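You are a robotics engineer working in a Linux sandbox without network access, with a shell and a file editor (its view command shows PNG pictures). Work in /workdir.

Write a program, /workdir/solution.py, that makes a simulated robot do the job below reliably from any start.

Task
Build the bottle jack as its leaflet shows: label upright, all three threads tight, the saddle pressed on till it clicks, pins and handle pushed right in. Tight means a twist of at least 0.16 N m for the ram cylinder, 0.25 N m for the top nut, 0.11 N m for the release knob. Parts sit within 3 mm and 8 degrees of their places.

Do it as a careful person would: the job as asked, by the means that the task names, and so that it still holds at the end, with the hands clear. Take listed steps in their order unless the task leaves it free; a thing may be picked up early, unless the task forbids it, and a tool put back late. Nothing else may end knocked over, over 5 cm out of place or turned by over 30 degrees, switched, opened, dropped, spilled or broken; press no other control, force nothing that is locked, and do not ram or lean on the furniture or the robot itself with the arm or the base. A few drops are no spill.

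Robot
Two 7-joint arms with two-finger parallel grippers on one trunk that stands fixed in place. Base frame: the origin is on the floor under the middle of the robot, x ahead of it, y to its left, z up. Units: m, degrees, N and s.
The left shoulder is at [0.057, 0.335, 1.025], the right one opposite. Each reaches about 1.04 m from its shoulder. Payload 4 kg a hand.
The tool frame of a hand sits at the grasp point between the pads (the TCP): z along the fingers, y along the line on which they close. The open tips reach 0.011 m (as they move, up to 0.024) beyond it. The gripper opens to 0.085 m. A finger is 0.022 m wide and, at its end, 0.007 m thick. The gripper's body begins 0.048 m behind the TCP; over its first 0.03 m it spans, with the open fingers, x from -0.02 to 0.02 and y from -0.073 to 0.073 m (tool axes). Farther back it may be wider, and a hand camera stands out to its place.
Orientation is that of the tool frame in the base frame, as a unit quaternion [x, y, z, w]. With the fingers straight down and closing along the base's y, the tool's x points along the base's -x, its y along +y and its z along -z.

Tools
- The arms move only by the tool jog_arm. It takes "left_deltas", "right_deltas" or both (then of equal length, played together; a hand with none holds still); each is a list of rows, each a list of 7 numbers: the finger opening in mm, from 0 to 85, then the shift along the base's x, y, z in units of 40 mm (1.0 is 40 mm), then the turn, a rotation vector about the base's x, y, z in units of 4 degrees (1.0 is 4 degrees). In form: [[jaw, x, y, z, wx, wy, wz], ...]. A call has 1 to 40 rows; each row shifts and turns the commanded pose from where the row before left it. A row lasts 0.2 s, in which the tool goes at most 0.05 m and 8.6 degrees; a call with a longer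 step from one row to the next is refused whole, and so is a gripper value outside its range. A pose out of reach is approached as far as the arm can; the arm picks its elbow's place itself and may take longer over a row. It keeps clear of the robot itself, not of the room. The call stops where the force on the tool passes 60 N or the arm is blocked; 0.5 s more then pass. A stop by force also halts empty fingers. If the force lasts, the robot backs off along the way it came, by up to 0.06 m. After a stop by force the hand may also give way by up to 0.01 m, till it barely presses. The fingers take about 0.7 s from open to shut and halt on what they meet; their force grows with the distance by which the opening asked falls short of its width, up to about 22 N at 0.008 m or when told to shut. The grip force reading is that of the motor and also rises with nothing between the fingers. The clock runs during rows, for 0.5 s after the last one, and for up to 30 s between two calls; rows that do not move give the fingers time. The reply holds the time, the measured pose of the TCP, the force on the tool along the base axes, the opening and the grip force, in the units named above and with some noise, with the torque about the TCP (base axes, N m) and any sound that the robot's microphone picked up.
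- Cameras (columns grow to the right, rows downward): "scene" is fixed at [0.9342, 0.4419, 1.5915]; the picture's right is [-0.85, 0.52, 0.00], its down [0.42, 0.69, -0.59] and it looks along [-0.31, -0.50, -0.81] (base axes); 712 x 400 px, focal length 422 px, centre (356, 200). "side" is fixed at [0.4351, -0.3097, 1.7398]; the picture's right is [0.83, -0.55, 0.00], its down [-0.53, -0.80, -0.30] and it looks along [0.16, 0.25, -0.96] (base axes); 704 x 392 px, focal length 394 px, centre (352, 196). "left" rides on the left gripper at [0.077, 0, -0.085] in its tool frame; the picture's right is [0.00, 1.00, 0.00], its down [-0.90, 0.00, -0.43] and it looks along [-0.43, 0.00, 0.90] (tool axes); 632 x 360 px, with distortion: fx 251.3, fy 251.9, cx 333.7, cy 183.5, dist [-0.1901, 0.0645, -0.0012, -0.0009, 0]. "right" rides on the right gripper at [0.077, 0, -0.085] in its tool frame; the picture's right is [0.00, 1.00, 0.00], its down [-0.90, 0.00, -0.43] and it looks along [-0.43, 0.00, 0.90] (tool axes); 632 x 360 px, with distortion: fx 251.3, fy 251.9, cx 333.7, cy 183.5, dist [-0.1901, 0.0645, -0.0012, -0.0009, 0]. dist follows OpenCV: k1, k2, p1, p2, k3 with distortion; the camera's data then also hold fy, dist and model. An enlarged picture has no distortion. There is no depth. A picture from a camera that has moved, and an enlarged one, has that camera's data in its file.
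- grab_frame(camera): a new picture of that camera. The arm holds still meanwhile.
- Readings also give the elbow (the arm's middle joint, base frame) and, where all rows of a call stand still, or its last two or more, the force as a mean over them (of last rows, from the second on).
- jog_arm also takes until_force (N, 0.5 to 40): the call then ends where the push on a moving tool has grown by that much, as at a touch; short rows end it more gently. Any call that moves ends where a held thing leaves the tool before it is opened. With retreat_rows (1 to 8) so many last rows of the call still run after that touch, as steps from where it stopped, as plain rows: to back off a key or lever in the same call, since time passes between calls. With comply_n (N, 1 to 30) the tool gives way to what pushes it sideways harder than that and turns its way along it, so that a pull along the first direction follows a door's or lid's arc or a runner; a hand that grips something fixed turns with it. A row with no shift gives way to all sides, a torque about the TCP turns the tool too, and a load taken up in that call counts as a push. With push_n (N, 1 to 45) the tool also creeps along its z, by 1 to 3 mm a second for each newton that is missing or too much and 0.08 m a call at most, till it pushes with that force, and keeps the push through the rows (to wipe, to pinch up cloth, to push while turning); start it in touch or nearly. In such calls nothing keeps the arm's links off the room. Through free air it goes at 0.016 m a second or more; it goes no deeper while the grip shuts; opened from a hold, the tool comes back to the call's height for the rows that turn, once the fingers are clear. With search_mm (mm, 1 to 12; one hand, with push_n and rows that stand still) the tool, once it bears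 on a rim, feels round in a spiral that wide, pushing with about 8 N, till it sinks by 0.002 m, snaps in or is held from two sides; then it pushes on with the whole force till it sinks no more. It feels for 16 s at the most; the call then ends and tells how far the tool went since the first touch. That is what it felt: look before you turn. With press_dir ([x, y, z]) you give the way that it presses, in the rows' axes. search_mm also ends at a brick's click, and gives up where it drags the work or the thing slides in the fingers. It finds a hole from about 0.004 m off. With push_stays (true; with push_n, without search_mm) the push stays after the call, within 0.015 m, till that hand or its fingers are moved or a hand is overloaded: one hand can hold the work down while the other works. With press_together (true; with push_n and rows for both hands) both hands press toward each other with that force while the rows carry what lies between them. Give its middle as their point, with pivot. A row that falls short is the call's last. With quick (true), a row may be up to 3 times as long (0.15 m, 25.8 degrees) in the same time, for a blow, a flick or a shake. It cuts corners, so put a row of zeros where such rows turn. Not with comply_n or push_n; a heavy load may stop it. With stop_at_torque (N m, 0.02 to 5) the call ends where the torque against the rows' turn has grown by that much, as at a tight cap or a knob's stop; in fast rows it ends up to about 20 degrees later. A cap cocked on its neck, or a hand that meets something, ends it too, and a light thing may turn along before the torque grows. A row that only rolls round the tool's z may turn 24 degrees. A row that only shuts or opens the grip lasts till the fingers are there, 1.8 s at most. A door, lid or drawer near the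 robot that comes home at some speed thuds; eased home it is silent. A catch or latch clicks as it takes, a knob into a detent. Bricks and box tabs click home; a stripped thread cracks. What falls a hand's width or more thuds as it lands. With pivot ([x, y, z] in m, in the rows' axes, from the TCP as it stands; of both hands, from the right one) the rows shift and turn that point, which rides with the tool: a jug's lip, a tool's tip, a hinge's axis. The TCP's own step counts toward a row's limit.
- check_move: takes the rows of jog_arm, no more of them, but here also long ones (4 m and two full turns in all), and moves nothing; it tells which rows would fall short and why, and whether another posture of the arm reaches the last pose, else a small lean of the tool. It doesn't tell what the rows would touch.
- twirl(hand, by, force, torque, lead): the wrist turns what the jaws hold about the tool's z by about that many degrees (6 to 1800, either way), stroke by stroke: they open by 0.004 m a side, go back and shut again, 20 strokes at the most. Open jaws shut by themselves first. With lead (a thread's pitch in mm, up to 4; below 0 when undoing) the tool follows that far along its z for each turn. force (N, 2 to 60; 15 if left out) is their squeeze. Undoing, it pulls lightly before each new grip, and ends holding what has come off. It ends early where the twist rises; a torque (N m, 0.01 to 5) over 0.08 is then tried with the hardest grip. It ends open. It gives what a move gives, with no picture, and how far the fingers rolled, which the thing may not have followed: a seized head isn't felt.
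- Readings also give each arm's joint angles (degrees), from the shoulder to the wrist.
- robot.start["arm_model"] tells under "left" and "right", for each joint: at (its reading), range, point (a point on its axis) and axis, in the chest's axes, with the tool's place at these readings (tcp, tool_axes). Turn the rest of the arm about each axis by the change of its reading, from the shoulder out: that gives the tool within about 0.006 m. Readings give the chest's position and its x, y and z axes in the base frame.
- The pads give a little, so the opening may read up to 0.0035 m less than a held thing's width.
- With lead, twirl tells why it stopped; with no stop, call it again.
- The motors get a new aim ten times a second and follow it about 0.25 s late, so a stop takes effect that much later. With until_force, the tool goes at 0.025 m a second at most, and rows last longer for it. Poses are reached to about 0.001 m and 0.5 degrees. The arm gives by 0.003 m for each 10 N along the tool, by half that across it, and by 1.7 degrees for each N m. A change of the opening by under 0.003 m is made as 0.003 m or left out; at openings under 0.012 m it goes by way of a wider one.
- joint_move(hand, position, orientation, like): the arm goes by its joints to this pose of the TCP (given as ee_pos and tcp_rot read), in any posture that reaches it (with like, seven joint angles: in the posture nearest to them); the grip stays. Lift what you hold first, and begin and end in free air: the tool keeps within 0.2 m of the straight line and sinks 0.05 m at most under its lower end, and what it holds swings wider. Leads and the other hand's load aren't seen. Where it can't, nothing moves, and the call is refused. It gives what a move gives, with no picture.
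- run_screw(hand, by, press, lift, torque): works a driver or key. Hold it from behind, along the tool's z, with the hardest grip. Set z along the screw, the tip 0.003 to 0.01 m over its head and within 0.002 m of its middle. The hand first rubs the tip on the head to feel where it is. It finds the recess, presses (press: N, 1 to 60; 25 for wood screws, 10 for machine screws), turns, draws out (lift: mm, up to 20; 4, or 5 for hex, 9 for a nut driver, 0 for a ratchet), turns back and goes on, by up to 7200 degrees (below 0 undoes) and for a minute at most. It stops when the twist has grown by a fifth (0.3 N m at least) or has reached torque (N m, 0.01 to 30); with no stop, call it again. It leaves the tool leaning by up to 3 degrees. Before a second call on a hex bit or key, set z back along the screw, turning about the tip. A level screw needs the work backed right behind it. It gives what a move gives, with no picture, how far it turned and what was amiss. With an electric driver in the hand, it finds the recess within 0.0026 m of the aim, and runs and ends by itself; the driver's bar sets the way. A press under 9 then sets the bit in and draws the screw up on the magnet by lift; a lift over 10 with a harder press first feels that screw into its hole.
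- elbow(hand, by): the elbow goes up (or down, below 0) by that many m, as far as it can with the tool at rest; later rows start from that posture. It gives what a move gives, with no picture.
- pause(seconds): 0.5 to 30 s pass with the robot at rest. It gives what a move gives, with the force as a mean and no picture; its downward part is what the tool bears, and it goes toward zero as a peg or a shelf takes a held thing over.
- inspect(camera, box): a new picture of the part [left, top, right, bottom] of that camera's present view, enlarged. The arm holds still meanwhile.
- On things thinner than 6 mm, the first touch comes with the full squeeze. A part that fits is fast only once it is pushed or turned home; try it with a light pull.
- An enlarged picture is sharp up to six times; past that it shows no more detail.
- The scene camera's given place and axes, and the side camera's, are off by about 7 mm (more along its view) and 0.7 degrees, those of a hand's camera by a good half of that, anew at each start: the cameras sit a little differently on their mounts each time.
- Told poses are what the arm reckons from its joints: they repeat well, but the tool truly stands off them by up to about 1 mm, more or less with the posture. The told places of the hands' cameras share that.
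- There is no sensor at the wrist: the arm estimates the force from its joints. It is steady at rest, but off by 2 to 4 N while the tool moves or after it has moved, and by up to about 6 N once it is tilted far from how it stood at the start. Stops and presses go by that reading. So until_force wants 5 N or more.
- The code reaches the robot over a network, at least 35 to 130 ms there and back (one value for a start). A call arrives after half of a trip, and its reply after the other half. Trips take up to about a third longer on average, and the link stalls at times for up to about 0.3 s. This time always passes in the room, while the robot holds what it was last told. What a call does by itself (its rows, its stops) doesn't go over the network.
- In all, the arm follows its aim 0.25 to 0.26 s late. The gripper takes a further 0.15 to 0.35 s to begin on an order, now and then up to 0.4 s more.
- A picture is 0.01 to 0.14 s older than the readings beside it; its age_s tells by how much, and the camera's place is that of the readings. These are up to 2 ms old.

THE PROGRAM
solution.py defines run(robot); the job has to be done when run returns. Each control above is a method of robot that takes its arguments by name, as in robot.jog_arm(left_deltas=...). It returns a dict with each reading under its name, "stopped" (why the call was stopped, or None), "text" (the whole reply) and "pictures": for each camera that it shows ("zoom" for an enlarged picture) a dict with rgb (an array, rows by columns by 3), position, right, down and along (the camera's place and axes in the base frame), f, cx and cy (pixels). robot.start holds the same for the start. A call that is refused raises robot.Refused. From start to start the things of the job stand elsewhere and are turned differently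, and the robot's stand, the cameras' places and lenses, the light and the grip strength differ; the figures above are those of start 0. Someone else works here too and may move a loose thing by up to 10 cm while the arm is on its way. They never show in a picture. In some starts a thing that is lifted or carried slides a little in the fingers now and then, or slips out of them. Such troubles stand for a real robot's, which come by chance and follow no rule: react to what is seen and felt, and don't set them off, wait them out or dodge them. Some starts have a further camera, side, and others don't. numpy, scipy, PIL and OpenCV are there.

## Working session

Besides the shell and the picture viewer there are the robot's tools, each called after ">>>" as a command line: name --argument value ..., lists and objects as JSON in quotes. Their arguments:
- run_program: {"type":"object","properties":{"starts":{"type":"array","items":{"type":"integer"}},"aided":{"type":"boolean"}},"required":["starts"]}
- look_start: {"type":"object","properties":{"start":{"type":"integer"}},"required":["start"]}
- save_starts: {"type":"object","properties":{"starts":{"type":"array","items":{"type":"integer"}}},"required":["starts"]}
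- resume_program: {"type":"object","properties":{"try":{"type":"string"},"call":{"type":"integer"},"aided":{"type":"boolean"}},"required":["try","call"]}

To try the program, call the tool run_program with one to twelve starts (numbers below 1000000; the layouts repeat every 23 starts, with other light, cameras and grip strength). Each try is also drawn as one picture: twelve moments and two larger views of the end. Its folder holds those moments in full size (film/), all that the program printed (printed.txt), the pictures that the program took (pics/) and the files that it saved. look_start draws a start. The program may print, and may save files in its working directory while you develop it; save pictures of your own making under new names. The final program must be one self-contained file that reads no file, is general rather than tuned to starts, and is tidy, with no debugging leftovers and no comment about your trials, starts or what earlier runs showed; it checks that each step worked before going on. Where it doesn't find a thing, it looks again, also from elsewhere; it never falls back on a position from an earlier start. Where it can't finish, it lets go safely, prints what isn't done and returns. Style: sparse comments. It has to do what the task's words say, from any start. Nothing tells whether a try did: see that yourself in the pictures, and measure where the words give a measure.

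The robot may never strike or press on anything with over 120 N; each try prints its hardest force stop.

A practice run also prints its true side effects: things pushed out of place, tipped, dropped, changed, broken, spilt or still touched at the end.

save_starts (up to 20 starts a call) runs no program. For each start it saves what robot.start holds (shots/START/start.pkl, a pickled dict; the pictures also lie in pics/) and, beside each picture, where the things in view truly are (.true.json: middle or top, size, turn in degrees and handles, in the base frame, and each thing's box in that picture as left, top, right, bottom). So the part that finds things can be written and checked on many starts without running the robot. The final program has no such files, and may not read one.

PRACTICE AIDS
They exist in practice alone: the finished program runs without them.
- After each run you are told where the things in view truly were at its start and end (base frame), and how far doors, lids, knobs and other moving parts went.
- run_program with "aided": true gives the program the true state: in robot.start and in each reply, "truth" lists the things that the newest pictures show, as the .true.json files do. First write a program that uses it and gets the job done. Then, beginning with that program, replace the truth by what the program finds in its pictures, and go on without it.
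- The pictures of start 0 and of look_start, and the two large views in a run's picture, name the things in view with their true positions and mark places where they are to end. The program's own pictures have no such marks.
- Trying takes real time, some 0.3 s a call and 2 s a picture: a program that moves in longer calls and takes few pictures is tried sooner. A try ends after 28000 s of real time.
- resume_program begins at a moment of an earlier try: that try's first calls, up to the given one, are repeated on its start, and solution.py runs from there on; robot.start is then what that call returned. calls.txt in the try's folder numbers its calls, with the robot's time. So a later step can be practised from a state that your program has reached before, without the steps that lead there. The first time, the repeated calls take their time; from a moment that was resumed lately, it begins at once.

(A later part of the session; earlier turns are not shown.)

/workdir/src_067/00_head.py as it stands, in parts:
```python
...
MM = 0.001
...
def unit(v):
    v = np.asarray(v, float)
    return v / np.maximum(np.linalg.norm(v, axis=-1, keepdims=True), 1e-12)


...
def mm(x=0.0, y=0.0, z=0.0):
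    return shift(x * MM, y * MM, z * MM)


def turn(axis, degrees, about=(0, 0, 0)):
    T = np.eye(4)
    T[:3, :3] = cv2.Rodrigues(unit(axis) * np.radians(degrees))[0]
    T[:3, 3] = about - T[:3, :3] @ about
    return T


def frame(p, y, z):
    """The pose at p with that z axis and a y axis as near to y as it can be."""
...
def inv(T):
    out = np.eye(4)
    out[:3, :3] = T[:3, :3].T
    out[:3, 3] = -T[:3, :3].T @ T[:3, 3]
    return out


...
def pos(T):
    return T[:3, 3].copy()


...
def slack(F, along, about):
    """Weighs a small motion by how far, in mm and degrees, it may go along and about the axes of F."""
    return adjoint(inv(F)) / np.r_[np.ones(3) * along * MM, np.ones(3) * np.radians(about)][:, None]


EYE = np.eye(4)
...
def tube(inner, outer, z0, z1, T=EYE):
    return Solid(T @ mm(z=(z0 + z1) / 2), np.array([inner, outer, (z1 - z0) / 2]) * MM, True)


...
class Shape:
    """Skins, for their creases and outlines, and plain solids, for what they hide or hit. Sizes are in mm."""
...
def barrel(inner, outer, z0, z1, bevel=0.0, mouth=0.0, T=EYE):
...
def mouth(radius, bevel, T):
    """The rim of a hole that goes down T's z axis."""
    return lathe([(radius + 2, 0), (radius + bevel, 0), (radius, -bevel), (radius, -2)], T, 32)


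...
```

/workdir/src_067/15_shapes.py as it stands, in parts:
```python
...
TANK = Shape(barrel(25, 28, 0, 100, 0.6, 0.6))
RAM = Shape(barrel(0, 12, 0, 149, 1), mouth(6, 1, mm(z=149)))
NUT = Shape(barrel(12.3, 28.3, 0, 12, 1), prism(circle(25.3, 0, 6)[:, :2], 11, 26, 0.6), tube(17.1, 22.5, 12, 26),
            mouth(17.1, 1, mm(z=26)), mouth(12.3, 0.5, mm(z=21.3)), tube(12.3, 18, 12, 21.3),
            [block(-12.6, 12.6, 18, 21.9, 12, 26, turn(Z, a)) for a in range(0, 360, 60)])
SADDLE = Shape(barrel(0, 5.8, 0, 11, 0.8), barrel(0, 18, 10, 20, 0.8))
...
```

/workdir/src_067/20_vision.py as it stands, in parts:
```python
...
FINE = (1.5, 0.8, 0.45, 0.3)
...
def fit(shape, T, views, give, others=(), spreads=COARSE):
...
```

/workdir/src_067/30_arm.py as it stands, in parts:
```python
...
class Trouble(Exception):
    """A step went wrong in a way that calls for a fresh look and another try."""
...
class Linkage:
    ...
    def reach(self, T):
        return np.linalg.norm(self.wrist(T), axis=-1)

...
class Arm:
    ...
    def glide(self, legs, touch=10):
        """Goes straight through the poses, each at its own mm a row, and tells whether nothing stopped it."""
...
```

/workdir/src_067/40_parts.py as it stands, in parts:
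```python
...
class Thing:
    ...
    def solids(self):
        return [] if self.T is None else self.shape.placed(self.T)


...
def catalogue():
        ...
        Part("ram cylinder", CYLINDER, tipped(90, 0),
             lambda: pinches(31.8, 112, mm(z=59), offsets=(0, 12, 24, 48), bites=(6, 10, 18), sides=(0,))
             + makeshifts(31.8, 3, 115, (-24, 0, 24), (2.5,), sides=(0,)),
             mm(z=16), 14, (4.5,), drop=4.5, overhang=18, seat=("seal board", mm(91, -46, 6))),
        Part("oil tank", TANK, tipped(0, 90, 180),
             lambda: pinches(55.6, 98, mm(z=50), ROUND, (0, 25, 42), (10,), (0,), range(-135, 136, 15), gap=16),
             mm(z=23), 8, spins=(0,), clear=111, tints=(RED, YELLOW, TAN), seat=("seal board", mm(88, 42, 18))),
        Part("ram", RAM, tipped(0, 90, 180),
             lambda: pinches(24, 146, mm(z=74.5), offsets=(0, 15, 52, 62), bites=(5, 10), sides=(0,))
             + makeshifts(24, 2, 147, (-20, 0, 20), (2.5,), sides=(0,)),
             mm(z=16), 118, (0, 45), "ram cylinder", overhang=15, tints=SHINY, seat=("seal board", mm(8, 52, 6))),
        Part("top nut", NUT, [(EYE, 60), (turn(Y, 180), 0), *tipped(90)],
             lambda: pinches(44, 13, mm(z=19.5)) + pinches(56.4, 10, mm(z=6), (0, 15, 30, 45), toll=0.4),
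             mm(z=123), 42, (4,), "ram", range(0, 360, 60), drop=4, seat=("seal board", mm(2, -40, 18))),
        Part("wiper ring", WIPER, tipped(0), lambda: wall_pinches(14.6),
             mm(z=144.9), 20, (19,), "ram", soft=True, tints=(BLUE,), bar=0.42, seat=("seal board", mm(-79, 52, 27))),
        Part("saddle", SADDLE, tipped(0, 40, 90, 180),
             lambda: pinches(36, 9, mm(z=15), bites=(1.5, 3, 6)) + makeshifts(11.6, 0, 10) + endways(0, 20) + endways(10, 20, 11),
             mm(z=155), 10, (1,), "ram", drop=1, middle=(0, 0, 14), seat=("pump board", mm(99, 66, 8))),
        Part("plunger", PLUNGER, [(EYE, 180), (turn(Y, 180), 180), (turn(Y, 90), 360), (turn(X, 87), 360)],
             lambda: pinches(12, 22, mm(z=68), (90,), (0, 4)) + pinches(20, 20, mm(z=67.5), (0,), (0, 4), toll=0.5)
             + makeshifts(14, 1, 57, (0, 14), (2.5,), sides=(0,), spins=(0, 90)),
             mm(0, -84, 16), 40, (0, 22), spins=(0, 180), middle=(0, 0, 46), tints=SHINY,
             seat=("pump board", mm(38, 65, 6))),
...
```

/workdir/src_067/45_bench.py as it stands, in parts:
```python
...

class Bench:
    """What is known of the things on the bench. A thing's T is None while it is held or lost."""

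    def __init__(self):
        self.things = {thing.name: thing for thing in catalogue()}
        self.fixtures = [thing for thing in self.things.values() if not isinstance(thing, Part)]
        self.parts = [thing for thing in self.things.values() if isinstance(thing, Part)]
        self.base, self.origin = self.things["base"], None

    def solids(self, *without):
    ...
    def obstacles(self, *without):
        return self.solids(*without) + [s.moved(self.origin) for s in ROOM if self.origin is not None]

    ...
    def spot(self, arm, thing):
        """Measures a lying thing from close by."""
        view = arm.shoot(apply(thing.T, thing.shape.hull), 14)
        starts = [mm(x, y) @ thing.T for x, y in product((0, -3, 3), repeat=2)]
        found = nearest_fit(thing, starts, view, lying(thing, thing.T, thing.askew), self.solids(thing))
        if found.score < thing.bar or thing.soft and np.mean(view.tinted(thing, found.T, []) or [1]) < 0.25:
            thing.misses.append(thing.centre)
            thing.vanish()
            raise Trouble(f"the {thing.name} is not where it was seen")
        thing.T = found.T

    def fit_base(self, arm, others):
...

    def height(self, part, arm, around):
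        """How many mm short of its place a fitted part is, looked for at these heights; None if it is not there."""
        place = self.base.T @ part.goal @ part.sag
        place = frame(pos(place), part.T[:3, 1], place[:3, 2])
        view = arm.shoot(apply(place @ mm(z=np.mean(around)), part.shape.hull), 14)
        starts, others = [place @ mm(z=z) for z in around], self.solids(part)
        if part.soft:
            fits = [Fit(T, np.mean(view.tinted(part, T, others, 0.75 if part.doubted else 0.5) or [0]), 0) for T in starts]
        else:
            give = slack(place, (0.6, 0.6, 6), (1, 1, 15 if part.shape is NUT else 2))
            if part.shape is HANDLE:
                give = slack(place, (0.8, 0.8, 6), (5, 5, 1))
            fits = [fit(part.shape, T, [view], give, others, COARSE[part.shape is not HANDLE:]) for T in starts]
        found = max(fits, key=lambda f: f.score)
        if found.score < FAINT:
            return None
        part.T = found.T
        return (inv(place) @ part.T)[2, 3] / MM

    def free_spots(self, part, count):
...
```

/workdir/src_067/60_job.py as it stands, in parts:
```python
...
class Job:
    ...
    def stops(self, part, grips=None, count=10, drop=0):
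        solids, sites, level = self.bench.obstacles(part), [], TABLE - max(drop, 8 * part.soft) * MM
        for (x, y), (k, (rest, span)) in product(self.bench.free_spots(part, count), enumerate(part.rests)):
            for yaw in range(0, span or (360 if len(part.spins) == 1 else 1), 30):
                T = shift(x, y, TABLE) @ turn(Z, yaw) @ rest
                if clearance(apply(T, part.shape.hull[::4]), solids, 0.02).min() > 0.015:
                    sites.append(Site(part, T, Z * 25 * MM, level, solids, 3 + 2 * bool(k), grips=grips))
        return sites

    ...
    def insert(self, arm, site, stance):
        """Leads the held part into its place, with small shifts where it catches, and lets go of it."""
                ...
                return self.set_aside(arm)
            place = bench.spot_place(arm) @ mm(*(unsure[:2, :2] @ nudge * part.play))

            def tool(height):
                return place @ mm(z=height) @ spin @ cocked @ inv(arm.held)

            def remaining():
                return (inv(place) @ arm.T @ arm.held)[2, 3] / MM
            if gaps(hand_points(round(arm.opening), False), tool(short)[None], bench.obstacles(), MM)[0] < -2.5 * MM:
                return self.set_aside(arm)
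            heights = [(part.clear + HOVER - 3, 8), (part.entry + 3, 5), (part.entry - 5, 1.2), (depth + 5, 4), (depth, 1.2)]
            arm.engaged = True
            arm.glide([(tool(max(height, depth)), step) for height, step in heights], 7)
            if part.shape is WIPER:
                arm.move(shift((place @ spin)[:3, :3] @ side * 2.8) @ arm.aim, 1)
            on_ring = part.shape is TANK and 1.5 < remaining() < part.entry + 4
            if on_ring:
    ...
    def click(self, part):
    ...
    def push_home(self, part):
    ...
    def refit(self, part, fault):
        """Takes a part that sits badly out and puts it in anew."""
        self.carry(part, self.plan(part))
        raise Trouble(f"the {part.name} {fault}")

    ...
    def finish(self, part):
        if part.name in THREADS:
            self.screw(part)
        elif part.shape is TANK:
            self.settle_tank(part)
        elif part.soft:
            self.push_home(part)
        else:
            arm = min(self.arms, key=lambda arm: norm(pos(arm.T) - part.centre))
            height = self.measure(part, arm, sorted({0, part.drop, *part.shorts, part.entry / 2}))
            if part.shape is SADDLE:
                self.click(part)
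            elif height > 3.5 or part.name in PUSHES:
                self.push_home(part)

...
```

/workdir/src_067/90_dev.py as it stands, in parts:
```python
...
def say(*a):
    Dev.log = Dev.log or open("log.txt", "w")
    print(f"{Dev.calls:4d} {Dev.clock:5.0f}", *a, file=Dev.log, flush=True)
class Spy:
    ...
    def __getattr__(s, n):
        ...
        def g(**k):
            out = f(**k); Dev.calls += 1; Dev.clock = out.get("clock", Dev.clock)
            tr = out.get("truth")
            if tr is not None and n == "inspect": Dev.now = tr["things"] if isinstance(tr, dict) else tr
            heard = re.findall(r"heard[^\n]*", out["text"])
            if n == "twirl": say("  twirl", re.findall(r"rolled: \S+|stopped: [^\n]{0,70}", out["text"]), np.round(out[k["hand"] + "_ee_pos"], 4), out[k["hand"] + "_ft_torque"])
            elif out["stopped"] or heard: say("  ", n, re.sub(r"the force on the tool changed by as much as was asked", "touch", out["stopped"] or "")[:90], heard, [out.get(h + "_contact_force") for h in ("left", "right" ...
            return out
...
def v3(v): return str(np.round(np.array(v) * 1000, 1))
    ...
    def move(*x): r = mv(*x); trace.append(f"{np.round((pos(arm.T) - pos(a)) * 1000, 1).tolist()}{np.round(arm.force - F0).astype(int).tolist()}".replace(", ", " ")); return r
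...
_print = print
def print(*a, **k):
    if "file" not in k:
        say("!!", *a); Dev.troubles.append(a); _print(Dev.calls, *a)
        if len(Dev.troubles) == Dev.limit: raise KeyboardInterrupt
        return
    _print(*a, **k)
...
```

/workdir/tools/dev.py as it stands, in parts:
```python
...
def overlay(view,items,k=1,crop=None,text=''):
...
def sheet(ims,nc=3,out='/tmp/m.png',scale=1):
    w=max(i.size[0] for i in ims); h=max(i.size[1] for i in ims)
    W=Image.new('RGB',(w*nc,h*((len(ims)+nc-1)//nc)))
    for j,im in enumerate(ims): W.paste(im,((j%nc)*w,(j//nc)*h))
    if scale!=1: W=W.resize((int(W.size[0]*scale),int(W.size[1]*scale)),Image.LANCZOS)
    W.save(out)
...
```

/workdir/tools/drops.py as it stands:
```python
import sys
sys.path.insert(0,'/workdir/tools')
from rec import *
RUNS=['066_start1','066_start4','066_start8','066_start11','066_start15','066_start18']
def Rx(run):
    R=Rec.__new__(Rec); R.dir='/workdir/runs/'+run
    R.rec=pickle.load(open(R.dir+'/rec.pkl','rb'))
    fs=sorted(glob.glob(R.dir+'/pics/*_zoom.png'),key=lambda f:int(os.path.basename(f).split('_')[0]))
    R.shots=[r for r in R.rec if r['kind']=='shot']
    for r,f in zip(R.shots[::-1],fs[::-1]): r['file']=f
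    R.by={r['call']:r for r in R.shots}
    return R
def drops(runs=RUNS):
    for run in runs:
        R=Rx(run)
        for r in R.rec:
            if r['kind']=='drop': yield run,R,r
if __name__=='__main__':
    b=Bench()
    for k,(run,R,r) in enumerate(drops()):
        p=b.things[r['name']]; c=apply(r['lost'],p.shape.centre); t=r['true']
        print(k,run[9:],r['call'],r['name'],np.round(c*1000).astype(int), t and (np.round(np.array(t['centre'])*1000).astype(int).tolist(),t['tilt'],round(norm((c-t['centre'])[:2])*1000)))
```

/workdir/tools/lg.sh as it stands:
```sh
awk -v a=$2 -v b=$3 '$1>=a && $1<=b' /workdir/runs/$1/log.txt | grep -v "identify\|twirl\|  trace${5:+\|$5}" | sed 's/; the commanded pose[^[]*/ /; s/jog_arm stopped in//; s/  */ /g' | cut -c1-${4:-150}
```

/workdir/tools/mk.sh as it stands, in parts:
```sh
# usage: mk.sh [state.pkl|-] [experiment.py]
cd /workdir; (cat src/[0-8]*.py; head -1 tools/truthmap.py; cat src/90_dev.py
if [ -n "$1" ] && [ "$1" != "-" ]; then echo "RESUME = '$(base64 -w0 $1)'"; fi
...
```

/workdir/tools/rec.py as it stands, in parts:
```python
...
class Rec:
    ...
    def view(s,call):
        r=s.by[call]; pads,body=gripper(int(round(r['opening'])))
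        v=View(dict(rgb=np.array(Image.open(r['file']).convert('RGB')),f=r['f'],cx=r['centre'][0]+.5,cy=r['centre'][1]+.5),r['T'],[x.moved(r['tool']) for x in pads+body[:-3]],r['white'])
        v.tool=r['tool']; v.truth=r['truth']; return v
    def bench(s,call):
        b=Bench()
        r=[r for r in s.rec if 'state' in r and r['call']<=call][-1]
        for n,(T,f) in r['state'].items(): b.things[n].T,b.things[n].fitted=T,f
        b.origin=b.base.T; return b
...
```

```bash
cd /workdir && sh tools/lg.sh 067_start42 887 1056 170 "trace\|  base" | cut -c1-160 | tail -32; echo; sh tools/lg.sh 067_start25 940 990 170 "trace\|  base"
```

```text
 944 1856 squeeze [(0.0, 4.1, 39.7)] F [-2.3 0.5 1.4] off [-0. -0. 0.1]
 956 1876 load wiper ring True s0.6/0.6x1 slid [-0.2 -0. -0.1] [-0.3 -0.8 0.2] e[-0. 0. 0.2] y-177 t0
 958 1876 place s0.57/0.57x1 [ 0.4 -0.5 -0. ] [0. 0. 0.]
 966 1885 load wiper ring True s0.73/0.73x1 slid [-0.1 -0. 0. ] [ 0.1 -0.7 0.2] e[-0.1 -0.4 -0.1] y81 t1
 967 1888 let go at [-195.4 -29.4 -144.3] F [-0.4 -1.1 2.1]
 969 1891 PLAN wiper ring to goal left tilt 25/25 w4 cost 2.1 0s
 973 1900 spot wiper ring s0.73/0.73x1 moved [-0.6 -0.2 0. ] e[-0.4 -0.3 0.1] y80 t0
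 975 1904 squeeze [(0.0, 4.1, 39.1)] F [-2.5 0.6 4.3] off [-0.4 -0.6 2.1]
 983 1918 load wiper ring True s0.58/0.58x1 slid [ 0.6 -0.1 0.1] [ 0. -0.7 0.8] e[ 0.1 -0.4 -0.1] y-43 t1
 985 1918 place s0.78/0.78x1 [ 0.5 -0.6 0. ] [0. 0. 0.]
 992 1926 load wiper ring True s0.59/0.59x1 slid [ 0.1 -0. -0. ] [ 0. -0.5 0.1] e[-0.1 0.5 -0.1] y-25 t1
 993 1929 row 11 (left hand): touch [] [[-1.9, -1.3, 1.7]]
 993 1929 let go at [-196.3 -27.8 -144.5] F [-1.9 -1.3 1.7]
 995 1932 PLAN wiper ring to goal left tilt 25/25 w4 cost 2.2 0s
 998 1936 spot wiper ring s0.68/0.68x1 moved [ 0.1 -0.3 0. ] e[ 0.3 -0.4 0.1] y-25 t0
1000 1940 squeeze [(0.0, 4.1, 39.6)] F [-0.1 -1. 5.8] off [-0.1 0.3 2.3]
1009 1952 load wiper ring True s0.66/0.66x1 slid [ 0.4 -0. 0.4] [ 0.5 -1.1 -0.5] e[-0.9 0.2 -0.3] y93 t0
1011 1952 place s0.57/0.57x1 [ 0.6 -0.4 -0. ] [0. 0. 0.]
1019 1962 load wiper ring True s0.72/0.72x1 slid [ 0.1 0. -0. ] [-0.2 -0.8 -0.1] e[ 0. -0. 0.2] y-26 t1
1020 1965 let go at [-195.3 -29.6 -144.2] F [ 0. -2.3 1.6]
1022 1968 PLAN wiper ring to goal left tilt 25/25 w4 cost 2.2 0s
1024 1970 spot wiper ring s0.74/0.74x1 moved [ 0.4 -0.5 0. ] e[ 0.6 -0.6 0.1] y-26 t0
1026 1974 squeeze [(0.0, 4.1, 39.7)] F [-0.6 0.7 6.7] off [ 0.4 -0.9 2.6]
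1033 1982 load wiper ring True s0.61/0.61x1 slid [0.2 0. 0. ] [ 0.1 -0.6 0.3] e[-0.3 0.3 -0.1] y31 t0
1035 1982 place s0.76/0.76x1 [ 0.5 -0.7 0. ] [0. 0. 0.]
1041 1988 load wiper ring True s0.63/0.63x1 slid [ 0.1 0. -0.1] [ 0.2 -0.3 0.1] e[ 0.2 -0.1 0.1] y-25 t1
1042 1991 let go at [-195.8 -28.4 -144.8] F [ 0.3 -1.1 1.7]
1044 1994 PLAN wiper ring to goal left tilt 25/25 w4 cost 2.2 0s
1046 1996 spot wiper ring s0.7/0.7x1 moved [ 0.5 -0.3 0. ] e[ 0.7 -0.4 0.1] y-25 t0
1048 2000 squeeze [(0.0, 4.1, 38.9)] F [-0.5 -1.3 4.1] off [0.2 0.8 2.4]
1052 2008 joint_move stopped (left hand): the held thing left the tool ['heard: thud'] []
1053 2009 !! wiper ring: the wiper ring is no longer in the fingers

 940 1751 survey 11s missing []
 940 1751 PLAN wiper ring to goal left tilt 25/25 w4 cost 2.4 0s
 950 1781 spot wiper ring s0.72/0.72x1 moved [-1.2 -0.1 0. ] e[ 1.9 -0.1 0.1] y-101 t0
 952 1786 squeeze [(0.0, 4.1, 36.5)] F [ 0.6 -0.3 3.9] off [ 0.4 -0.7 2.7]
 962 1797 load wiper ring True s0.71/0.71x1 slid [ 0.1 -0.1 -0.4] [ 0.9 -0.8 0.2] e[1.4 0.5 0.1] y-43 t1
 964 1797 place s0.67/0.67x1 [ 0.2 -0.6 -0. ] [0. 0. 0.]
 972 1805 load wiper ring True s0.72/0.72x1 slid [ 0.1 -0. -0.1] [ 0.3 -0.6 0.2] e[ 1. -0.3 0.4] y-102 t1
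 973 1808 let go at [-155.8 34.3 -144.3] F [ 0.2 -1.5 1.9]
 975 1812 PLAN wiper ring to goal left tilt 25/25 w4 cost 2.3 0s
 978 1814 spot wiper ring s0.75/0.75x1 moved [ 0.7 -0.2 0. ] e[ 1.8 -0.4 0.1] y-102 t0
 980 1818 squeeze [(0.0, 4.1, 37.1)] F [ 1.7 -2.9 3.6] off [ 0.3 -0.8 2.6]
 984 1826 !! wiper ring: the wiper ring is no longer in the fingers
 985 1827 joint_move stopped (left hand): the held thing left the tool ['heard: thud'] []
 985 1827 !! wiper ring: the left arm stopped (left hand): the held thing left the tool 
 986 1829 joint_move ['heard: thud'] []
```

```bash
cd /workdir && export OMP_NUM_THREADS=1 OPENBLAS_NUM_THREADS=1; cat tools/dev.py | head -60; python3 - <<'E'
import sys; sys.path.insert(0,'tools')
from drops import Rx
from dev import *
import glob
ims=[]
for run in ['067_start39','067_start40','067_start42','067_start44','067_start45','067_start25']:
    R=Rx(run)
    for r in R.rec:
        if r['kind']=='height' and r['name']=='ram':
            c=min(k for k in R.by if k>r['call']); v=R.view(c); ims.append(overlay(v,[],text=run[4:]+' '+str(c))); break
sheet(ims,3)
E
```

```text
import sys,glob,pickle,numpy as np
from PIL import Image,ImageDraw
np.set_printoptions(precision=3, suppress=True, linewidth=200)
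for f in sorted(glob.glob('/workdir/'+__import__('os').environ.get('SRC','src')+'/[0-8]*.py')): exec(compile(open(f).read(),f,'exec'))
def overlay(view,items,k=1,crop=None,text=''):
    im=Image.fromarray(view.rgb).resize((view.size[0]*k,view.size[1]*k),Image.BICUBIC); d=ImageDraw.Draw(im)
    for it in items:
        T,e=it[1],it[0]
        if isinstance(e,Shape): e=e.seen(T,view.eye,view.screens+list(it[2] if len(it)>2 else []))
        uv=(view.project(apply(T,e.at))[0]+0.5)*k
        for u,v in uv: d.rectangle([u-1,v-1,u,v],fill=(0,255,0))
    if crop: im=im.crop([c*k for c in crop])
    if view.size[0]==632: im=im.rotate(180)
    ImageDraw.Draw(im).text((3,3),text,fill=(255,255,0))
    return im
def sheet(ims,nc=3,out='/tmp/m.png',scale=1):
    w=max(i.size[0] for i in ims); h=max(i.size[1] for i in ims)
    W=Image.new('RGB',(w*nc,h*((len(ims)+nc-1)//nc)))
    for j,im in enumerate(ims): W.paste(im,((j%nc)*w,(j//nc)*h))
    if scale!=1: W=W.resize((int(W.size[0]*scale),int(W.size[1]*scale)),Image.LANCZOS)
    W.save(out)
def show(T): return f"{(pos(T)*1000).round(2)} rv {np.degrees(rotvec(T)).round(2)}"
from scipy.optimize import least_squares
def toolpose(pic): return camera_pose(pic)@inv(MOUNT)
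def mkview(e,D=None):
    D=EYE if D is None else D
    tool=toolpose(e['pic']); pads,body=gripper(int(round(e['w']*1000)))
    v=View(e['pic'],tool@D@MOUNT,[s.moved(tool) for s in pads+body[:-3]]); v.tool=tool
    return v
import builtins
def dimfit(build,P,free,T,views,give,cam=False,spreads=(2,1.2,.7,.4,.25,.2),others=(),eps=0.3,D=None,quiet=False):
    """free dims + pose (+ camera correction) + per-picture shift"""
    P=dict(P); D=EYE.copy() if D is None else D; T0=T.copy(); P0=dict(P)
    groups={}; gi=[groups.setdefault(tuple(np.round(pos(v.tool),3)),len(groups)) for v in views]
    E=np.zeros((len(groups),3))
    for sp in np.repeat(spreads,2):
        sh=build(**P); rows=[]; rhs=[]; ws=[]
        dd=[]
        for k in free:
            for h in (0.003,-0.003):
                s2=build(**{**P,k:P[k]+h})
                if len(s2.at)==len(sh.at): break
            dd.append((s2.at-sh.at)/h)
        index={tuple(a):i for i,a in enumerate(np.c_[sh.at,sh.along])}
        n=6+len(free)+6+3*len(groups); sc=[]
        for v,g in zip(views,gi):
            if cam: v.T=v.tool@D@MOUNT
            base=v.T.copy(); v.T=shift(E[g])@v.T
            e=sh.seen(T,v.eye,[*v.screens,*others]); ins=v.lay(T,e)[4]
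            J,off,w,sure=match(v,T,e,sp*MM); v.T=base
            if not len(off): continue
            ids=np.array([index[tuple(a)] for a in np.c_[e.at,e.along][ins]])
            A=np.zeros((len(off),n)); A[:,:6]=J
            for j,d in enumerate(dd): A[:,6+j]=(J[:,:3]*d[ids]).sum(1)
            if cam:
                M=inv(v.tool@D)@T; pl=J[:,:3]@M[:3,:3].T; at=apply(M,e.at[ins]); A[:,6+len(free):12+len(free)]=-np.c_[pl,np.cross(at,pl)]
            A[:,12+len(free)+3*g:15+len(free)+3*g]=-J[:,:3]@T[:3,:3].T
            rows.append(A); rhs.append(off); ws.append(w*sure/(6*MM*(sp*MM)**2)); sc.append(w@sure/w.sum())
        A=np.vstack(rows); b=np.concatenate(rhs); w=np.concatenate(ws)
        pr=1/np.r_[np.maximum(give,1e-6),[3.]*len(free),slack(4,4,4,.5,.5,.5),[eps*MM]*E.size]**2
```

View /tmp/m.png

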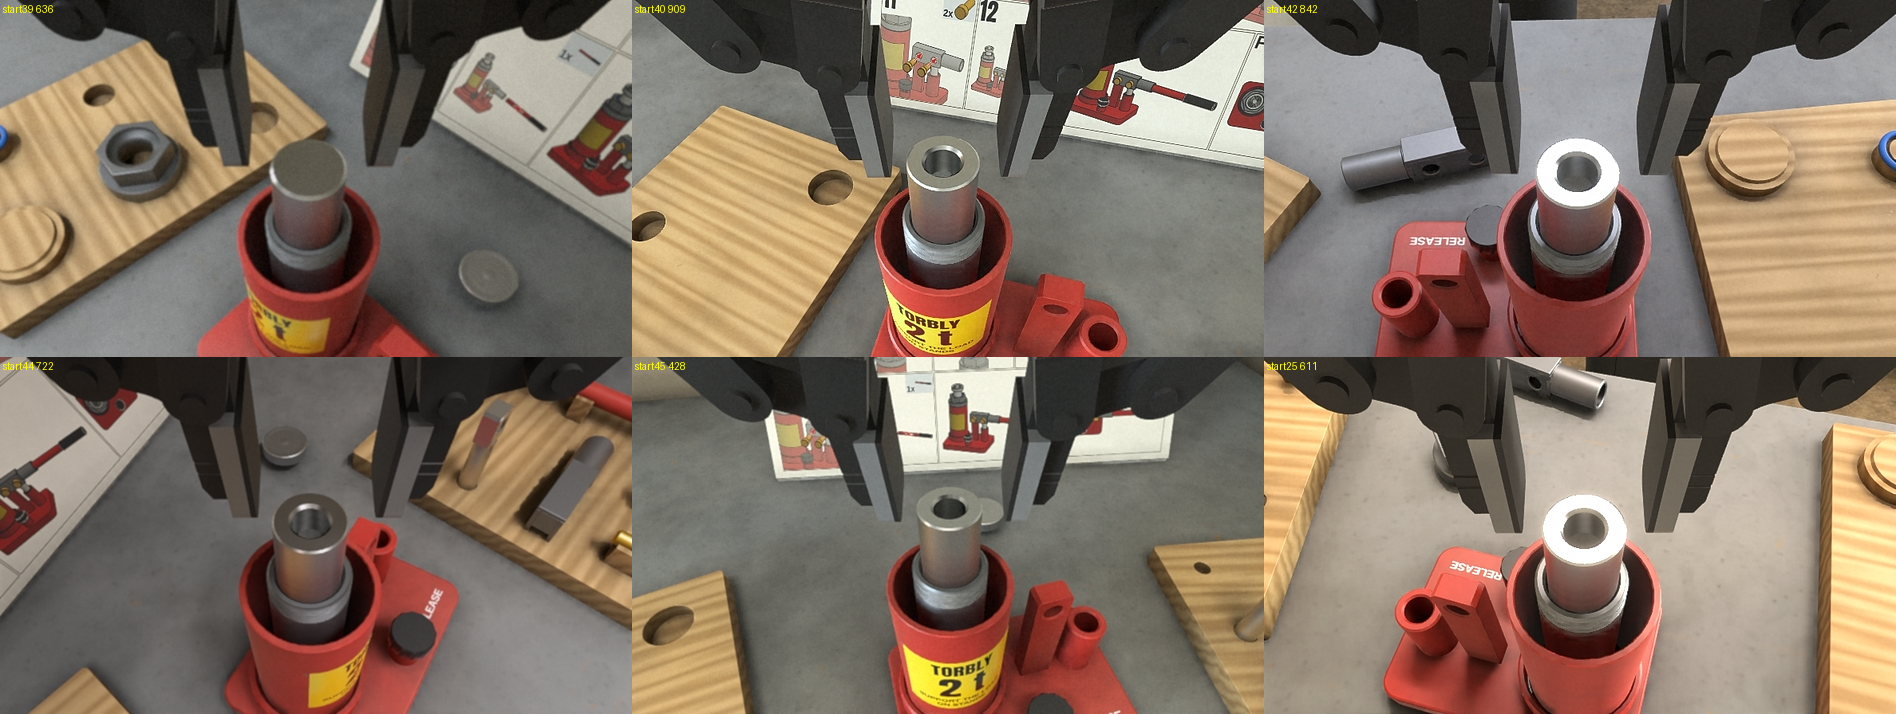

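```bash
cd /workdir && export OMP_NUM_THREADS=1 OPENBLAS_NUM_THREADS=1; cat > /tmp/t.py <<'E'
import sys; sys.path.insert(0,'tools')
from drops import Rx
from dev import *
import glob,os
SOCKET=Shape(mouth(6,1,EYE),tube(6,12,-10,0))
for d in sorted(glob.glob('runs/06[2-7]_start*')):
    run=os.path.basename(d)
    try: R=Rx(run)
    except Exception as e: continue
    out=[]
    for i,r in enumerate(R.rec):
        if r['kind'] in('height','spot') and r.get('name')=='ram':
            c=min(k for k in R.by if k>r['call'])
            if 'file' not in R.by[c]: continue
            v=R.view(c); b=Bench()
            for n,(T,f) in r['state'].items(): b.things[n].T=T
            ram=b.things['ram']; T=fit(RAM,ram.T,[v],slack(ram.T,(3,3,3),2),b.solids(ram)).T
            tr=[t for t in v.truth if t['name']=='ram']
            for k,P in enumerate((T,T@turn(Y,180,RAM.centre))):
                face=P@mm(z=149); cs=unit(v.eye-pos(face))@face[:3,2]
                if cs>0.1:
                    f=fit(SOCKET,face,[v],slack(face,0.7,0.5),b.solids(ram),FINE)
                    out.append(f"{r['kind'][0]}{k} c{cs:.2f} s{f.score:.2f} L{f.length*1000:.0f} t{tr[0]['tilt'] if tr else '?'}")
    if out: print(run,' | '.join(out))
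E
python3 /tmp/t.py 2>&1 | grep -v "^count" | cut -c1-260
```

```text
062_start10 s0 c0.64 s0.65 L42 t? | h0 c0.66 s0.68 L42 t?
062_start12 s0 c0.66 s0.66 L43 t? | h0 c0.65 s0.61 L42 t?
065_start12 s0 c0.66 s0.67 L43 t? | h0 c0.65 s0.64 L42 t?
065_start13 s0 c0.67 s0.69 L43 t? | h0 c0.71 s0.61 L44 t?
065_start2 s0 c0.85 s0.71 L48 t? | h0 c0.84 s0.67 L47 t?
065_start21 s0 c0.64 s0.61 L42 t? | h0 c0.66 s0.13 L43 t?
065_start22 s0 c0.65 s0.73 L43 t? | h0 c0.66 s0.68 L43 t?
065_start3 s0 c0.83 s0.74 L47 t? | h0 c0.85 s0.66 L48 t?
065_start5 s0 c0.67 s0.70 L43 t? | h0 c0.67 s0.70 L43 t?
065_start6 s0 c0.65 s0.64 L42 t? | h0 c0.63 s0.68 L42 t?
065_start7 s0 c0.44 s0.50 L37 t? | h0 c0.60 s0.63 L41 t?
065_start9 s0 c0.68 s0.59 L44 t? | h0 c0.68 s0.69 L43 t?
066_start1 s0 c0.63 s0.68 L42 t?
066_start11 s0 c0.64 s0.62 L42 t?
066_start15 s0 c0.63 s0.71 L42 t?
066_start18 s0 c0.66 s0.60 L43 t?
066_start4 s0 c0.63 s0.66 L42 t?
066_start8 s0 c0.83 s0.72 L47 t?
067_start25 s0 c0.83 s0.69 L47 t? | h0 c0.84 s0.66 L47 t?
067_start28 s0 c0.67 s0.71 L43 t?
067_start30 s0 c0.47 s0.61 L38 t?
067_start39 s0 c0.43 s0.60 L37 t? | s0 c0.45 s0.00 L39 t? | s0 c0.62 s0.01 L42 t? | h0 c0.78 s0.00 L46 t?
067_start40 s0 c0.64 s0.69 L42 t? | h0 c0.75 s0.64 L45 t?
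067_start42 s0 c0.84 s0.71 L48 t? | h0 c0.85 s0.67 L48 t?
067_start44 s0 c0.65 s0.67 L42 t? | h0 c0.79 s0.53 L46 t?
067_start45 s0 c0.65 s0.68 L42 t? | h0 c0.65 s0.58 L42 t?
```

```bash
cd /workdir && python3 - <<'E'
import sys; sys.path.insert(0,'tools'); from ed import *
sub('15_shapes.py','RAM = Shape(barrel(0, 12, 0, 149, 1), mouth(6, 1, mm(z=149)))\n','RAM = Shape(barrel(0, 12, 0, 149, 1), mouth(6, 1, mm(z=149)))\nSOCKET = Shape(mouth(6, 1, EYE), tube(6, 12, -10, 0))\n')
sub('40_parts.py','offsets=(0, 15, 52, 62), bites=(5, 10)','offsets=(-62, 0, 15, 52, 62), bites=(5, 10)')
sub('45_bench.py','''class Bench:
''','''def socket_pose(T, view, others):
    """The ram's pose, turned end for end if the end in sight is not the one expected."""
    ends = [T, T @ turn(Y, 180, RAM.centre)]
    for k, face in enumerate(end @ mm(z=149) for end in ends):
        if unit(view.eye - pos(face)) @ face[:3, 2] > 0.35:
            found = fit(SOCKET, face, [view], slack(face, 1, 0.5), others, FINE)
            if found.length > 25 * MM and not 0.06 < found.score < 0.3:
                return ends[k if found.score > 0.06 else 1 - k]
    return T


class Bench:
''','''            raise Trouble(f"the {thing.name} is not where it was seen")
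        thing.T = found.T
''','''            raise Trouble(f"the {thing.name} is not where it was seen")
        thing.T = socket_pose(found.T, view, self.solids(thing)) if thing.shape is RAM else found.T
''','''        part.T = found.T
        return (inv(place) @ part.T)[2, 3] / MM
''','''        part.T = socket_pose(found.T, view, others) if part.shape is RAM else found.T
        return (inv(place) @ found.T)[2, 3] / MM
''','''        place = self.base.T @ part.goal @ part.sag
        place = frame(pos(place), part.T[:3, 1], place[:3, 2])
        view''','''        place = self.home(part)
        view''','''    def height(self, part''','''    def home(self, part):
        """The pose of a fitted part once it is right in."""
        place = self.base.T @ part.goal @ part.sag
        return frame(pos(place), part.T[:3, 1], place[:3, 2])

    def height(self, part''')
sub('60_job.py','TABLE - max(drop, 8 * part.soft) * MM','TABLE - drop * MM',
'''            if part.shape is SADDLE:
                self.click(part)
''','''            if part.shape is RAM and part.T[2, 2] < 0:
                self.refit(part, "was upside down")
            elif part.shape is SADDLE:
                self.click(part)
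''','''                self.push_home(part)

    # ---- the whole''','''                self.push_home(part)
        part.T = self.bench.home(part)

    # ---- the whole''',
'''bench.obstacles(), MM)[0] < -2.5 * MM:''','''bench.obstacles(), MM)[0] < -(2.5 + 3 * part.soft) * MM:''')
sub('40_parts.py','mm(z=144.9), 20, (19,), "ram"','mm(z=144.9), 20, (19, 21), "ram"')
E
grep -n "CHAOS\|!!" runs/067_start30/log.txt | cut -c1-130;  sh tools/lg.sh 067_start30 420 600 170 "trace\|  base\|squeeze" | cut -c1-150 | head -80
```

```text
61: 190   398 CHAOS O-ring [711.7 109.8 832.9]
62: 190   398 !! O-ring: chaos
156: 525   999 !! ram: the ram does not go in
157: 525   999 !! ram: there is no clear way for the left arm
158: 525   999 !! ram: there is no clear way for the left arm
159: 525   999 !! ram: there is no clear way for the left arm
160: 525   999 !! ram: there is no clear way for the left arm
161: 525   999 !! ram: there is no clear way for the left arm
162: 525   999 !! ram: there is no clear way for the left arm
163: 525   999 !! ram: there is no clear way for the left arm
164: 525   999 !! Stopped because the ram could not be fitted. Not done: ram, top nut, wiper ring, saddle, plunger, lever, post pi
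 429 902 load ram True s0.25/0.68x14 slid [-13.3 0.1 6. ] [ 0. -16.4 -0.1] e[ 0.5 -0.9 0.8] y169 t16
 431 902 place s0.53/0.53x1 [-0.4 -0.4 0. ] [0. 0. 0.]
 439 914 load ram True s0.6/0.61x14 slid [ 0.9 -0. -0.3] [-0. 1. 0.] e[ 0.4 -0.8 0.2] y168 t6
 441 914 place s0.53/0.53x1 [-0.3 -0.6 0. ] [0. 0. 0.]
 449 925 load ram True s0.62/0.62x14 slid [ 0. 0. -0.1] [0. 0.1 0. ] e[ 0. -0.8 -0.3] y168 t5
 451 925 place s0.58/0.58x1 [-0.2 -0.9 0. ] [0. 0. 0.]
 459 934 load ram True s0.62/0.62x14 slid [ 0.2 -0. -0.1] [ 0. 0.2 -0. ] e[ 0.5 -0.2 0.3] y168 t5
 461 934 place s0.56/0.56x1 [ 0.4 -0.5 0. ] [0. 0. 0.]
 469 945 load ram True s0.61/0.61x14 slid [-0. -0. -0.] [ 0. -0. -0.] e[-0.2 -0.6 -0.6] y168 t4
 471 945 place s0.58/0.58x1 [ 0.2 -1. 0. ] [0. 0. 0.]
 479 954 load ram True s0.59/0.59x14 slid [-0. -0. 0.] [ 0. -0.1 -0. ] e[ 0.4 -0.3 -0.6] y168 t4
 481 954 place s0.56/0.56x1 [ 0.4 -1.1 0. ] [0. 0. 0.]
 489 965 load ram True s0.55/0.55x14 slid [ 0.4 0. -0.1] [-0.1 0.3 0. ] e[ 0.1 -0.6 0.5] y168 t5
 491 965 place s0.46/0.46x1 [ 0.3 -0.8 0. ] [0. 0. 0.]
 499 974 load ram True s0.59/0.6x14 slid [-0.3 0. 0.1] [-0. -0.3 0. ] e[0.1 0.2 0.4] y168 t6
 501 974 place s0.46/0.46x1 [-0. -0.7 0. ] [0. 0. 0.]
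 509 983 load ram True s0.63/0.64x14 slid [-0.1 -0.1 0. ] [ 0. -0.1 -0. ] e[ 0.2 -0.8 -0.1] y168 t7
 511 983 place s0.28/0.28x1 [ 0. 0. -0.] [0. 0. 0.]
 519 992 load ram True s0.65/0.66x2 slid [ 0.1 -0.1 -0. ] [ 0. 0. -0.] e[ 0.4 -0.5 -0.4] y168 t8
 521 992 place s0.0/0.0x1 [-0. 0. 0.] [0. 0. 0.]
 525 999 !! ram: the ram does not go in
 525 999 !! ram: there is no clear way for the left arm
 525 999 !! ram: there is no clear way for the left arm
 525 999 !! ram: there is no clear way for the left arm
 525 999 !! ram: there is no clear way for the left arm
 525 999 !! ram: there is no clear way for the left arm
 525 999 !! ram: there is no clear way for the left arm
 525 999 !! ram: there is no clear way for the left arm
 525 999 !! Stopped because the ram could not be fitted. Not done: ram, top nut, wiper ring, saddle, plunger, lever, post pin, plunger pin, handle
 527 1017 row 8 (left hand): touch [] [[0.0, -0.9, -0.1]]
 527 1017 let go at [-60.5 68.8 -14.1] F [ 0. -0.9 -0.1]
```

```bash
cd /workdir && export OMP_NUM_THREADS=1 OPENBLAS_NUM_THREADS=1; awk '$1>=410 && $1<=462' runs/067_start30/log.txt | cut -c1-230; python3 - <<'E'
import sys; sys.path.insert(0,'tools')
from drops import Rx
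from dev import *
R=Rx('067_start30'); R.sheet([429,431,439,449,499,521],3)
E
```

```text
 414   873  spot ram s0.66/0.66x1 moved [-0.3  0.1  0. ] e[1.2 0.4 0.5] y-118 t0
 416   878   squeeze [(0.0, 23.6, 33.6)] F [0.7 0.2 2.6] off [-0.6  0.2  0.3]
 429   902   load ram True s0.25/0.68x14 slid [-13.3   0.1   6. ] [  0.  -16.4  -0.1] e[ 0.5 -0.9  0.8] y169 t16
 430   902   base s0.69/0.69x1 moved [-0.4 -0.2  0.3] yaw 1.8 e[ 0.5 -0.4  0. ] y-88 t0
 431   902   place s0.53/0.53x1 [-0.4 -0.4  0. ] [0. 0. 0.]
 439   914   load ram True s0.6/0.61x14 slid [ 0.9 -0.  -0.3] [-0.  1.  0.] e[ 0.4 -0.8  0.2] y168 t6
 440   914   base s0.72/0.72x1 moved [-0.3 -0.3 -0.1] yaw 1.8 e[ 0.2 -0.6 -0. ] y-88 t0
 441   914   place s0.53/0.53x1 [-0.3 -0.6  0. ] [0. 0. 0.]
 449   925   load ram True s0.62/0.62x14 slid [ 0.   0.  -0.1] [0.  0.1 0. ] e[ 0.  -0.8 -0.3] y168 t5
 450   925   base s0.67/0.67x1 moved [ 0.1  0.7 -0.1] yaw 1.8 e[ 0.3  0.2 -0.1] y-88 t0
 451   925   place s0.58/0.58x1 [-0.2 -0.9  0. ] [0. 0. 0.]
 459   934   load ram True s0.62/0.62x14 slid [ 0.2 -0.  -0.1] [ 0.   0.2 -0. ] e[ 0.5 -0.2  0.3] y168 t5
 460   934   base s0.68/0.68x1 moved [-0.5 -0.4  0.1] yaw 1.8 e[-0.2 -0.3 -0. ] y-88 t0
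 461   934   place s0.56/0.56x1 [ 0.4 -0.5  0. ] [0. 0. 0.]
```

View /tmp/m.png

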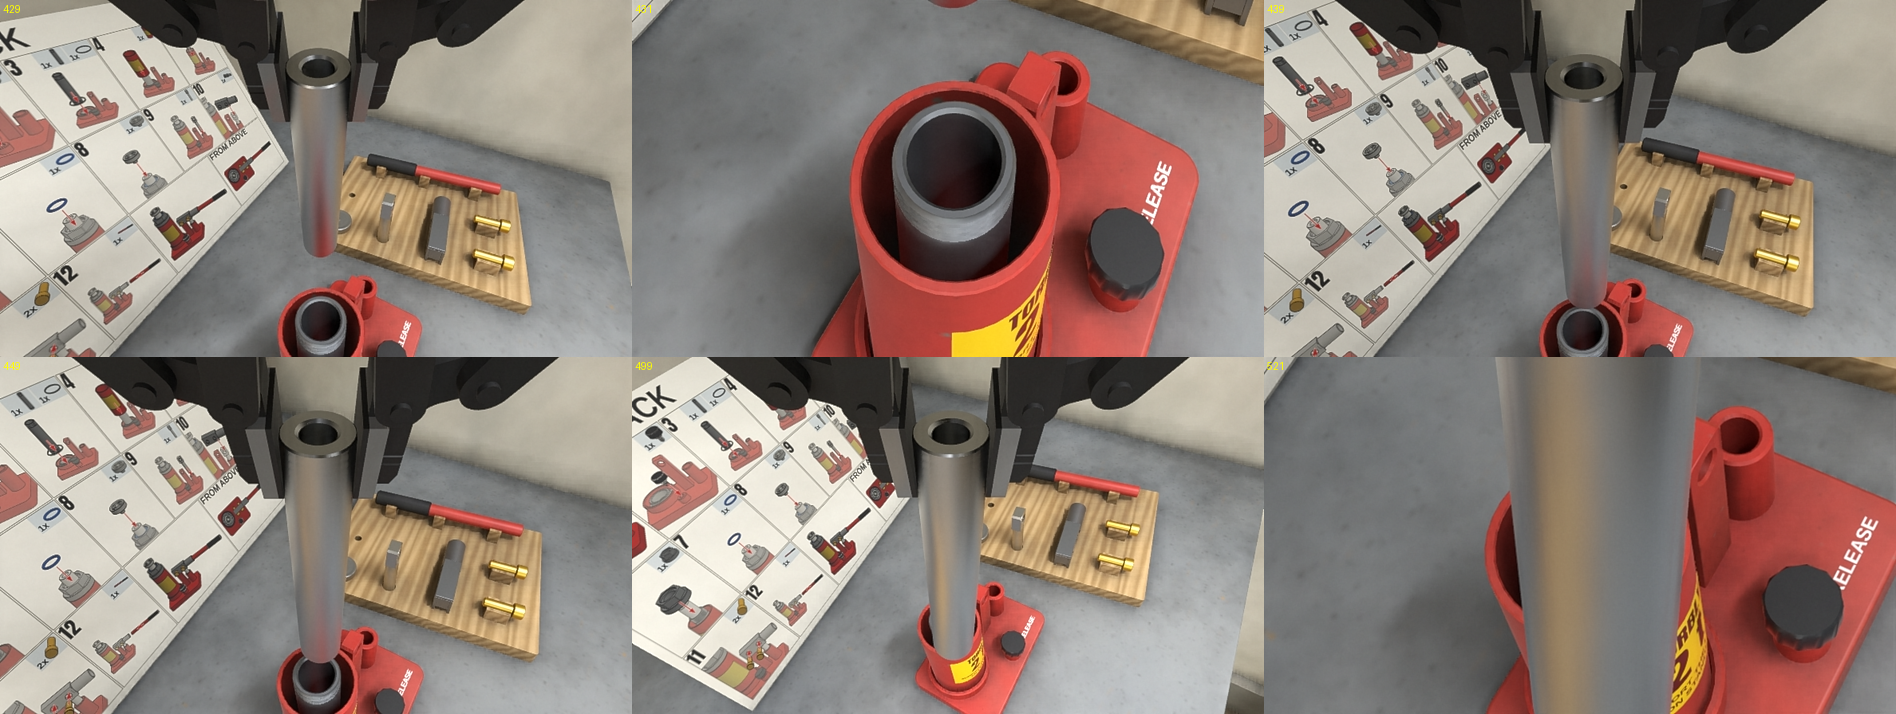

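```bash
cd /workdir && sed -n '429,446p' runs/067_start30/calls.txt | cut -c1-260; grep -rhoi "[^;.]*\(short\|out of reach\)[^;.]*" runs/*/calls.txt runs/*/log.txt runs/*/printed.txt 2>/dev/null | sed 's/[0-9.]\+/N/g' | sort | uniq -c | sort -rn | head -8 | cut -c1-220
```

```text
429 901.9 s inspect
430 902.2 s inspect
431 902.3 s inspect
432 904.3 s jog_arm
433 906.1 s jog_arm
434 909.3 s jog_arm
435 911.8 s jog_arm
436 912.9 s jog_arm
437 912.9 s inspect
438 913.9 s jog_arm
439 913.9 s inspect
440 914.2 s inspect
441 914.3 s inspect
442 915.3 s jog_arm
443 917.1 s jog_arm
444 920.3 s jog_arm
445 922.6 s jog_arm
446 923.7 s jog_arm
      8  short by N
      2 N] ['right hand out of reach, approached as far as the arm can: row N (row N: joint N at its end (N is at the shoulder)
      2 N] ['left hand out of reach, approached as far as the arm can: row N (row N: joint N, N at its end (N is at the shoulder)
      2     >> ['right hand out of reach, approached as far as the arm can: row N (row N: joint N at its end (N is at the shoulder)
      1 right hand would fall short: row N (row N: joint N at its end (N is at the shoulder)
      1 N] ['right hand out of reach, approached as far as the arm can: row N']
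      1 N ['right hand out of reach, approached as far as the arm can: row N (row N: joint N at its end (N is at the shoul'] ram cylinder [N
      1  print(short(A,'before'),p('pin'))
```

```bash
cd /workdir && python3 - <<'E'
import sys; sys.path.insert(0,'tools'); from ed import *
sub('90_dev.py','''            if n == "twirl": say''','''            if "out of reach" in out["text"] or "short" in out["text"]: say("  SHORT", n, re.findall(r"[^\\n]*(?:out of reach|short)[^\\n]{0,200}", out["text"]))
            if n == "twirl": say''')
E
cat > exp/short.py <<'E'
def EXPERIMENT(job):
    arm=job.arms[0]; T0=arm.T
    def show(tag): _print(tag, v3(pos(arm.T)-pos(T0)), v3(pos(arm.aim)-pos(T0)), arm.stop, round(float(arm.linkage.reach(arm.T)),4), re.findall(r"[^\n]*out of reach[^\n]*",arm.text))
    arm.aim=T0
    arm.move(mm(z=100)@T0,10); show('up')
    for k in range(3):
        arm.move(mm(x=50)@arm.aim,10); show('out')
    arm.move(mm(z=100)@T0,10); show('back')
    arm.glide([(mm(x=150,z=100)@T0,15),(mm(z=100)@T0,15)],None); show('outback')
E
ls runs/067_start30/*.pkl | tr '\n' ' '; sh tools/mk.sh runs/067_start30/state_408.pkl exp/short.py 2>&1 | tail -1; cat tools/mk.sh
```

```text
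runs/067_start30/rec.pkl runs/067_start30/state_114.pkl runs/067_start30/state_14.pkl runs/067_start30/state_173.pkl runs/067_start30/state_190.pkl runs/067_start30/state_232.pkl runs/067_start30/state_256.pkl runs/067_start30/state_278.pkl runs/067_start30/state_303.pkl runs/067_start30/state_323.pkl runs/067_start30/state_345.pkl runs/067_start30/state_402.pkl runs/067_start30/state_84.pkl 2293 solution.py
# usage: mk.sh [state.pkl|-] [experiment.py]
cd /workdir; (cat src/[0-8]*.py; head -1 tools/truthmap.py; cat src/90_dev.py
if [ -n "$1" ] && [ "$1" != "-" ]; then echo "RESUME = '$(base64 -w0 $1)'"; fi
if [ -n "$2" ]; then cat $2; fi) > solution.py; python3 -m py_compile solution.py && wc -l solution.py
```

```bash
cd /workdir && sed -i 's/mm(x=50)@arm.aim/mm(x=90)@arm.aim/; s/mm(x=150,z=100)/mm(x=270,z=100)/' exp/short.py && sh tools/mk.sh - exp/short.py
```

```text
2292 solution.py
```

>>> run_program --starts '[0]' --aided true

```text
start 0: the program ran to its end; ended at 23 s after 6 calls; force stops 0; side effects: none; picture: runs/068_start0/film.png
truly, at the start (base frame, m): tank o-ring middle [0.633, 0.124, 0.769], turned -89.0 degrees; oil tank middle [0.703, 0.334, 0.79], turned 72.0 degrees; jack ram middle [0.731, 0.223, 0.82], turned -89.0 degrees; wiper ring middle [0.643, 0.219, 0.769], turned -89.0 degrees; pump plunger middle [0.639, -0.215, 0.786], turned -71.0 degrees; pump lever middle [0.58, -0.02, 0.753], turned 108.0 degrees; clevis pin middle [0.525, -0.258, 0.775], turned -71.0 degrees; clevis pin middle [0.544, -0.313, 0.775], turned -71.0 degrees; jack handle middle [0.645, -0.351, 0.778], turned 19.0 degrees; ram cylinder middle [0.503, 0.049, 0.756], turned -70.0 degrees; top nut middle [0.725, 0.131, 0.771],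 turned -89.0 degrees; jack saddle middle [0.696, -0.196, 0.758], turned -71.0 degrees; release knob middle [0.859, -0.004, 0.753], turned -24.0 degrees; o-ring carton middle [0.559, 0.426, 0.75], turned -4.0 degrees; jack parts board middle [0.724, 0.171, 0.755], turned -89.0 degrees; paste tin middle [0.659, 0.426, 0.749], turned -90.0 degrees
truly, at the end (base frame, m): tank o-ring middle [0.633, 0.124, 0.769], turned -89.0 degrees; oil tank middle [0.703, 0.334, 0.79], turned 72.0 degrees; jack ram middle [0.731, 0.223, 0.82], turned -89.0 degrees; wiper ring middle [0.643, 0.219, 0.769], turned -89.0 degrees; pump plunger middle [0.639, -0.215, 0.786], turned -71.0 degrees; pump lever middle [0.58, -0.02, 0.753], turned 108.0 degrees; clevis pin middle [0.525, -0.258, 0.775], turned -71.0 degrees; clevis pin middle [0.544, -0.313, 0.775], turned -71.0 degrees; jack handle middle [0.645, -0.351, 0.778], turned 19.0 degrees; ram cylinder middle [0.503, 0.049, 0.756], turned -70.0 degrees; top nut middle [0.725, 0.131, 0.771], turned -89.0 degrees; jack saddle middle [0.696, -0.196, 0.758], turned -71.0 degrees; release knob middle [0.859, -0.004, 0.753], turned -24.0 degrees; jack parts board middle [0.624, -0.29, 0.759], turned -71.0 degrees; jack base middle [0.689, -0.04, 0.788], turned -90.0 degrees; o-ring carton middle [0.559, 0.426, 0.75], turned -4.0 degrees
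up [ -0.1  -0.2 100.7] [  0.   0. 100.]  0.5898 []
out [90.2  0.  99.7] [ 90.   0. 100.]  0.6583 []
out [179.9   0.1 100.6] [180.   0. 100.]  0.7308 []
out [182.3   0.1 100.3] [270.   0. 100.]  0.7316 ['left hand out of reach, approached as far as the arm can: row 1 (row 1: joint 6 at its end (1 is at the shoulder); short by 0.008 m and 0.0 degrees)']
back [-87.6   0.   99.5] [  0.   0. 100.]  0.5293 []
outback [-87.7   0.   99.6] [  0.   0. 100.]  0.5288 []
done 0 calls 6 clock 23 real 10
```

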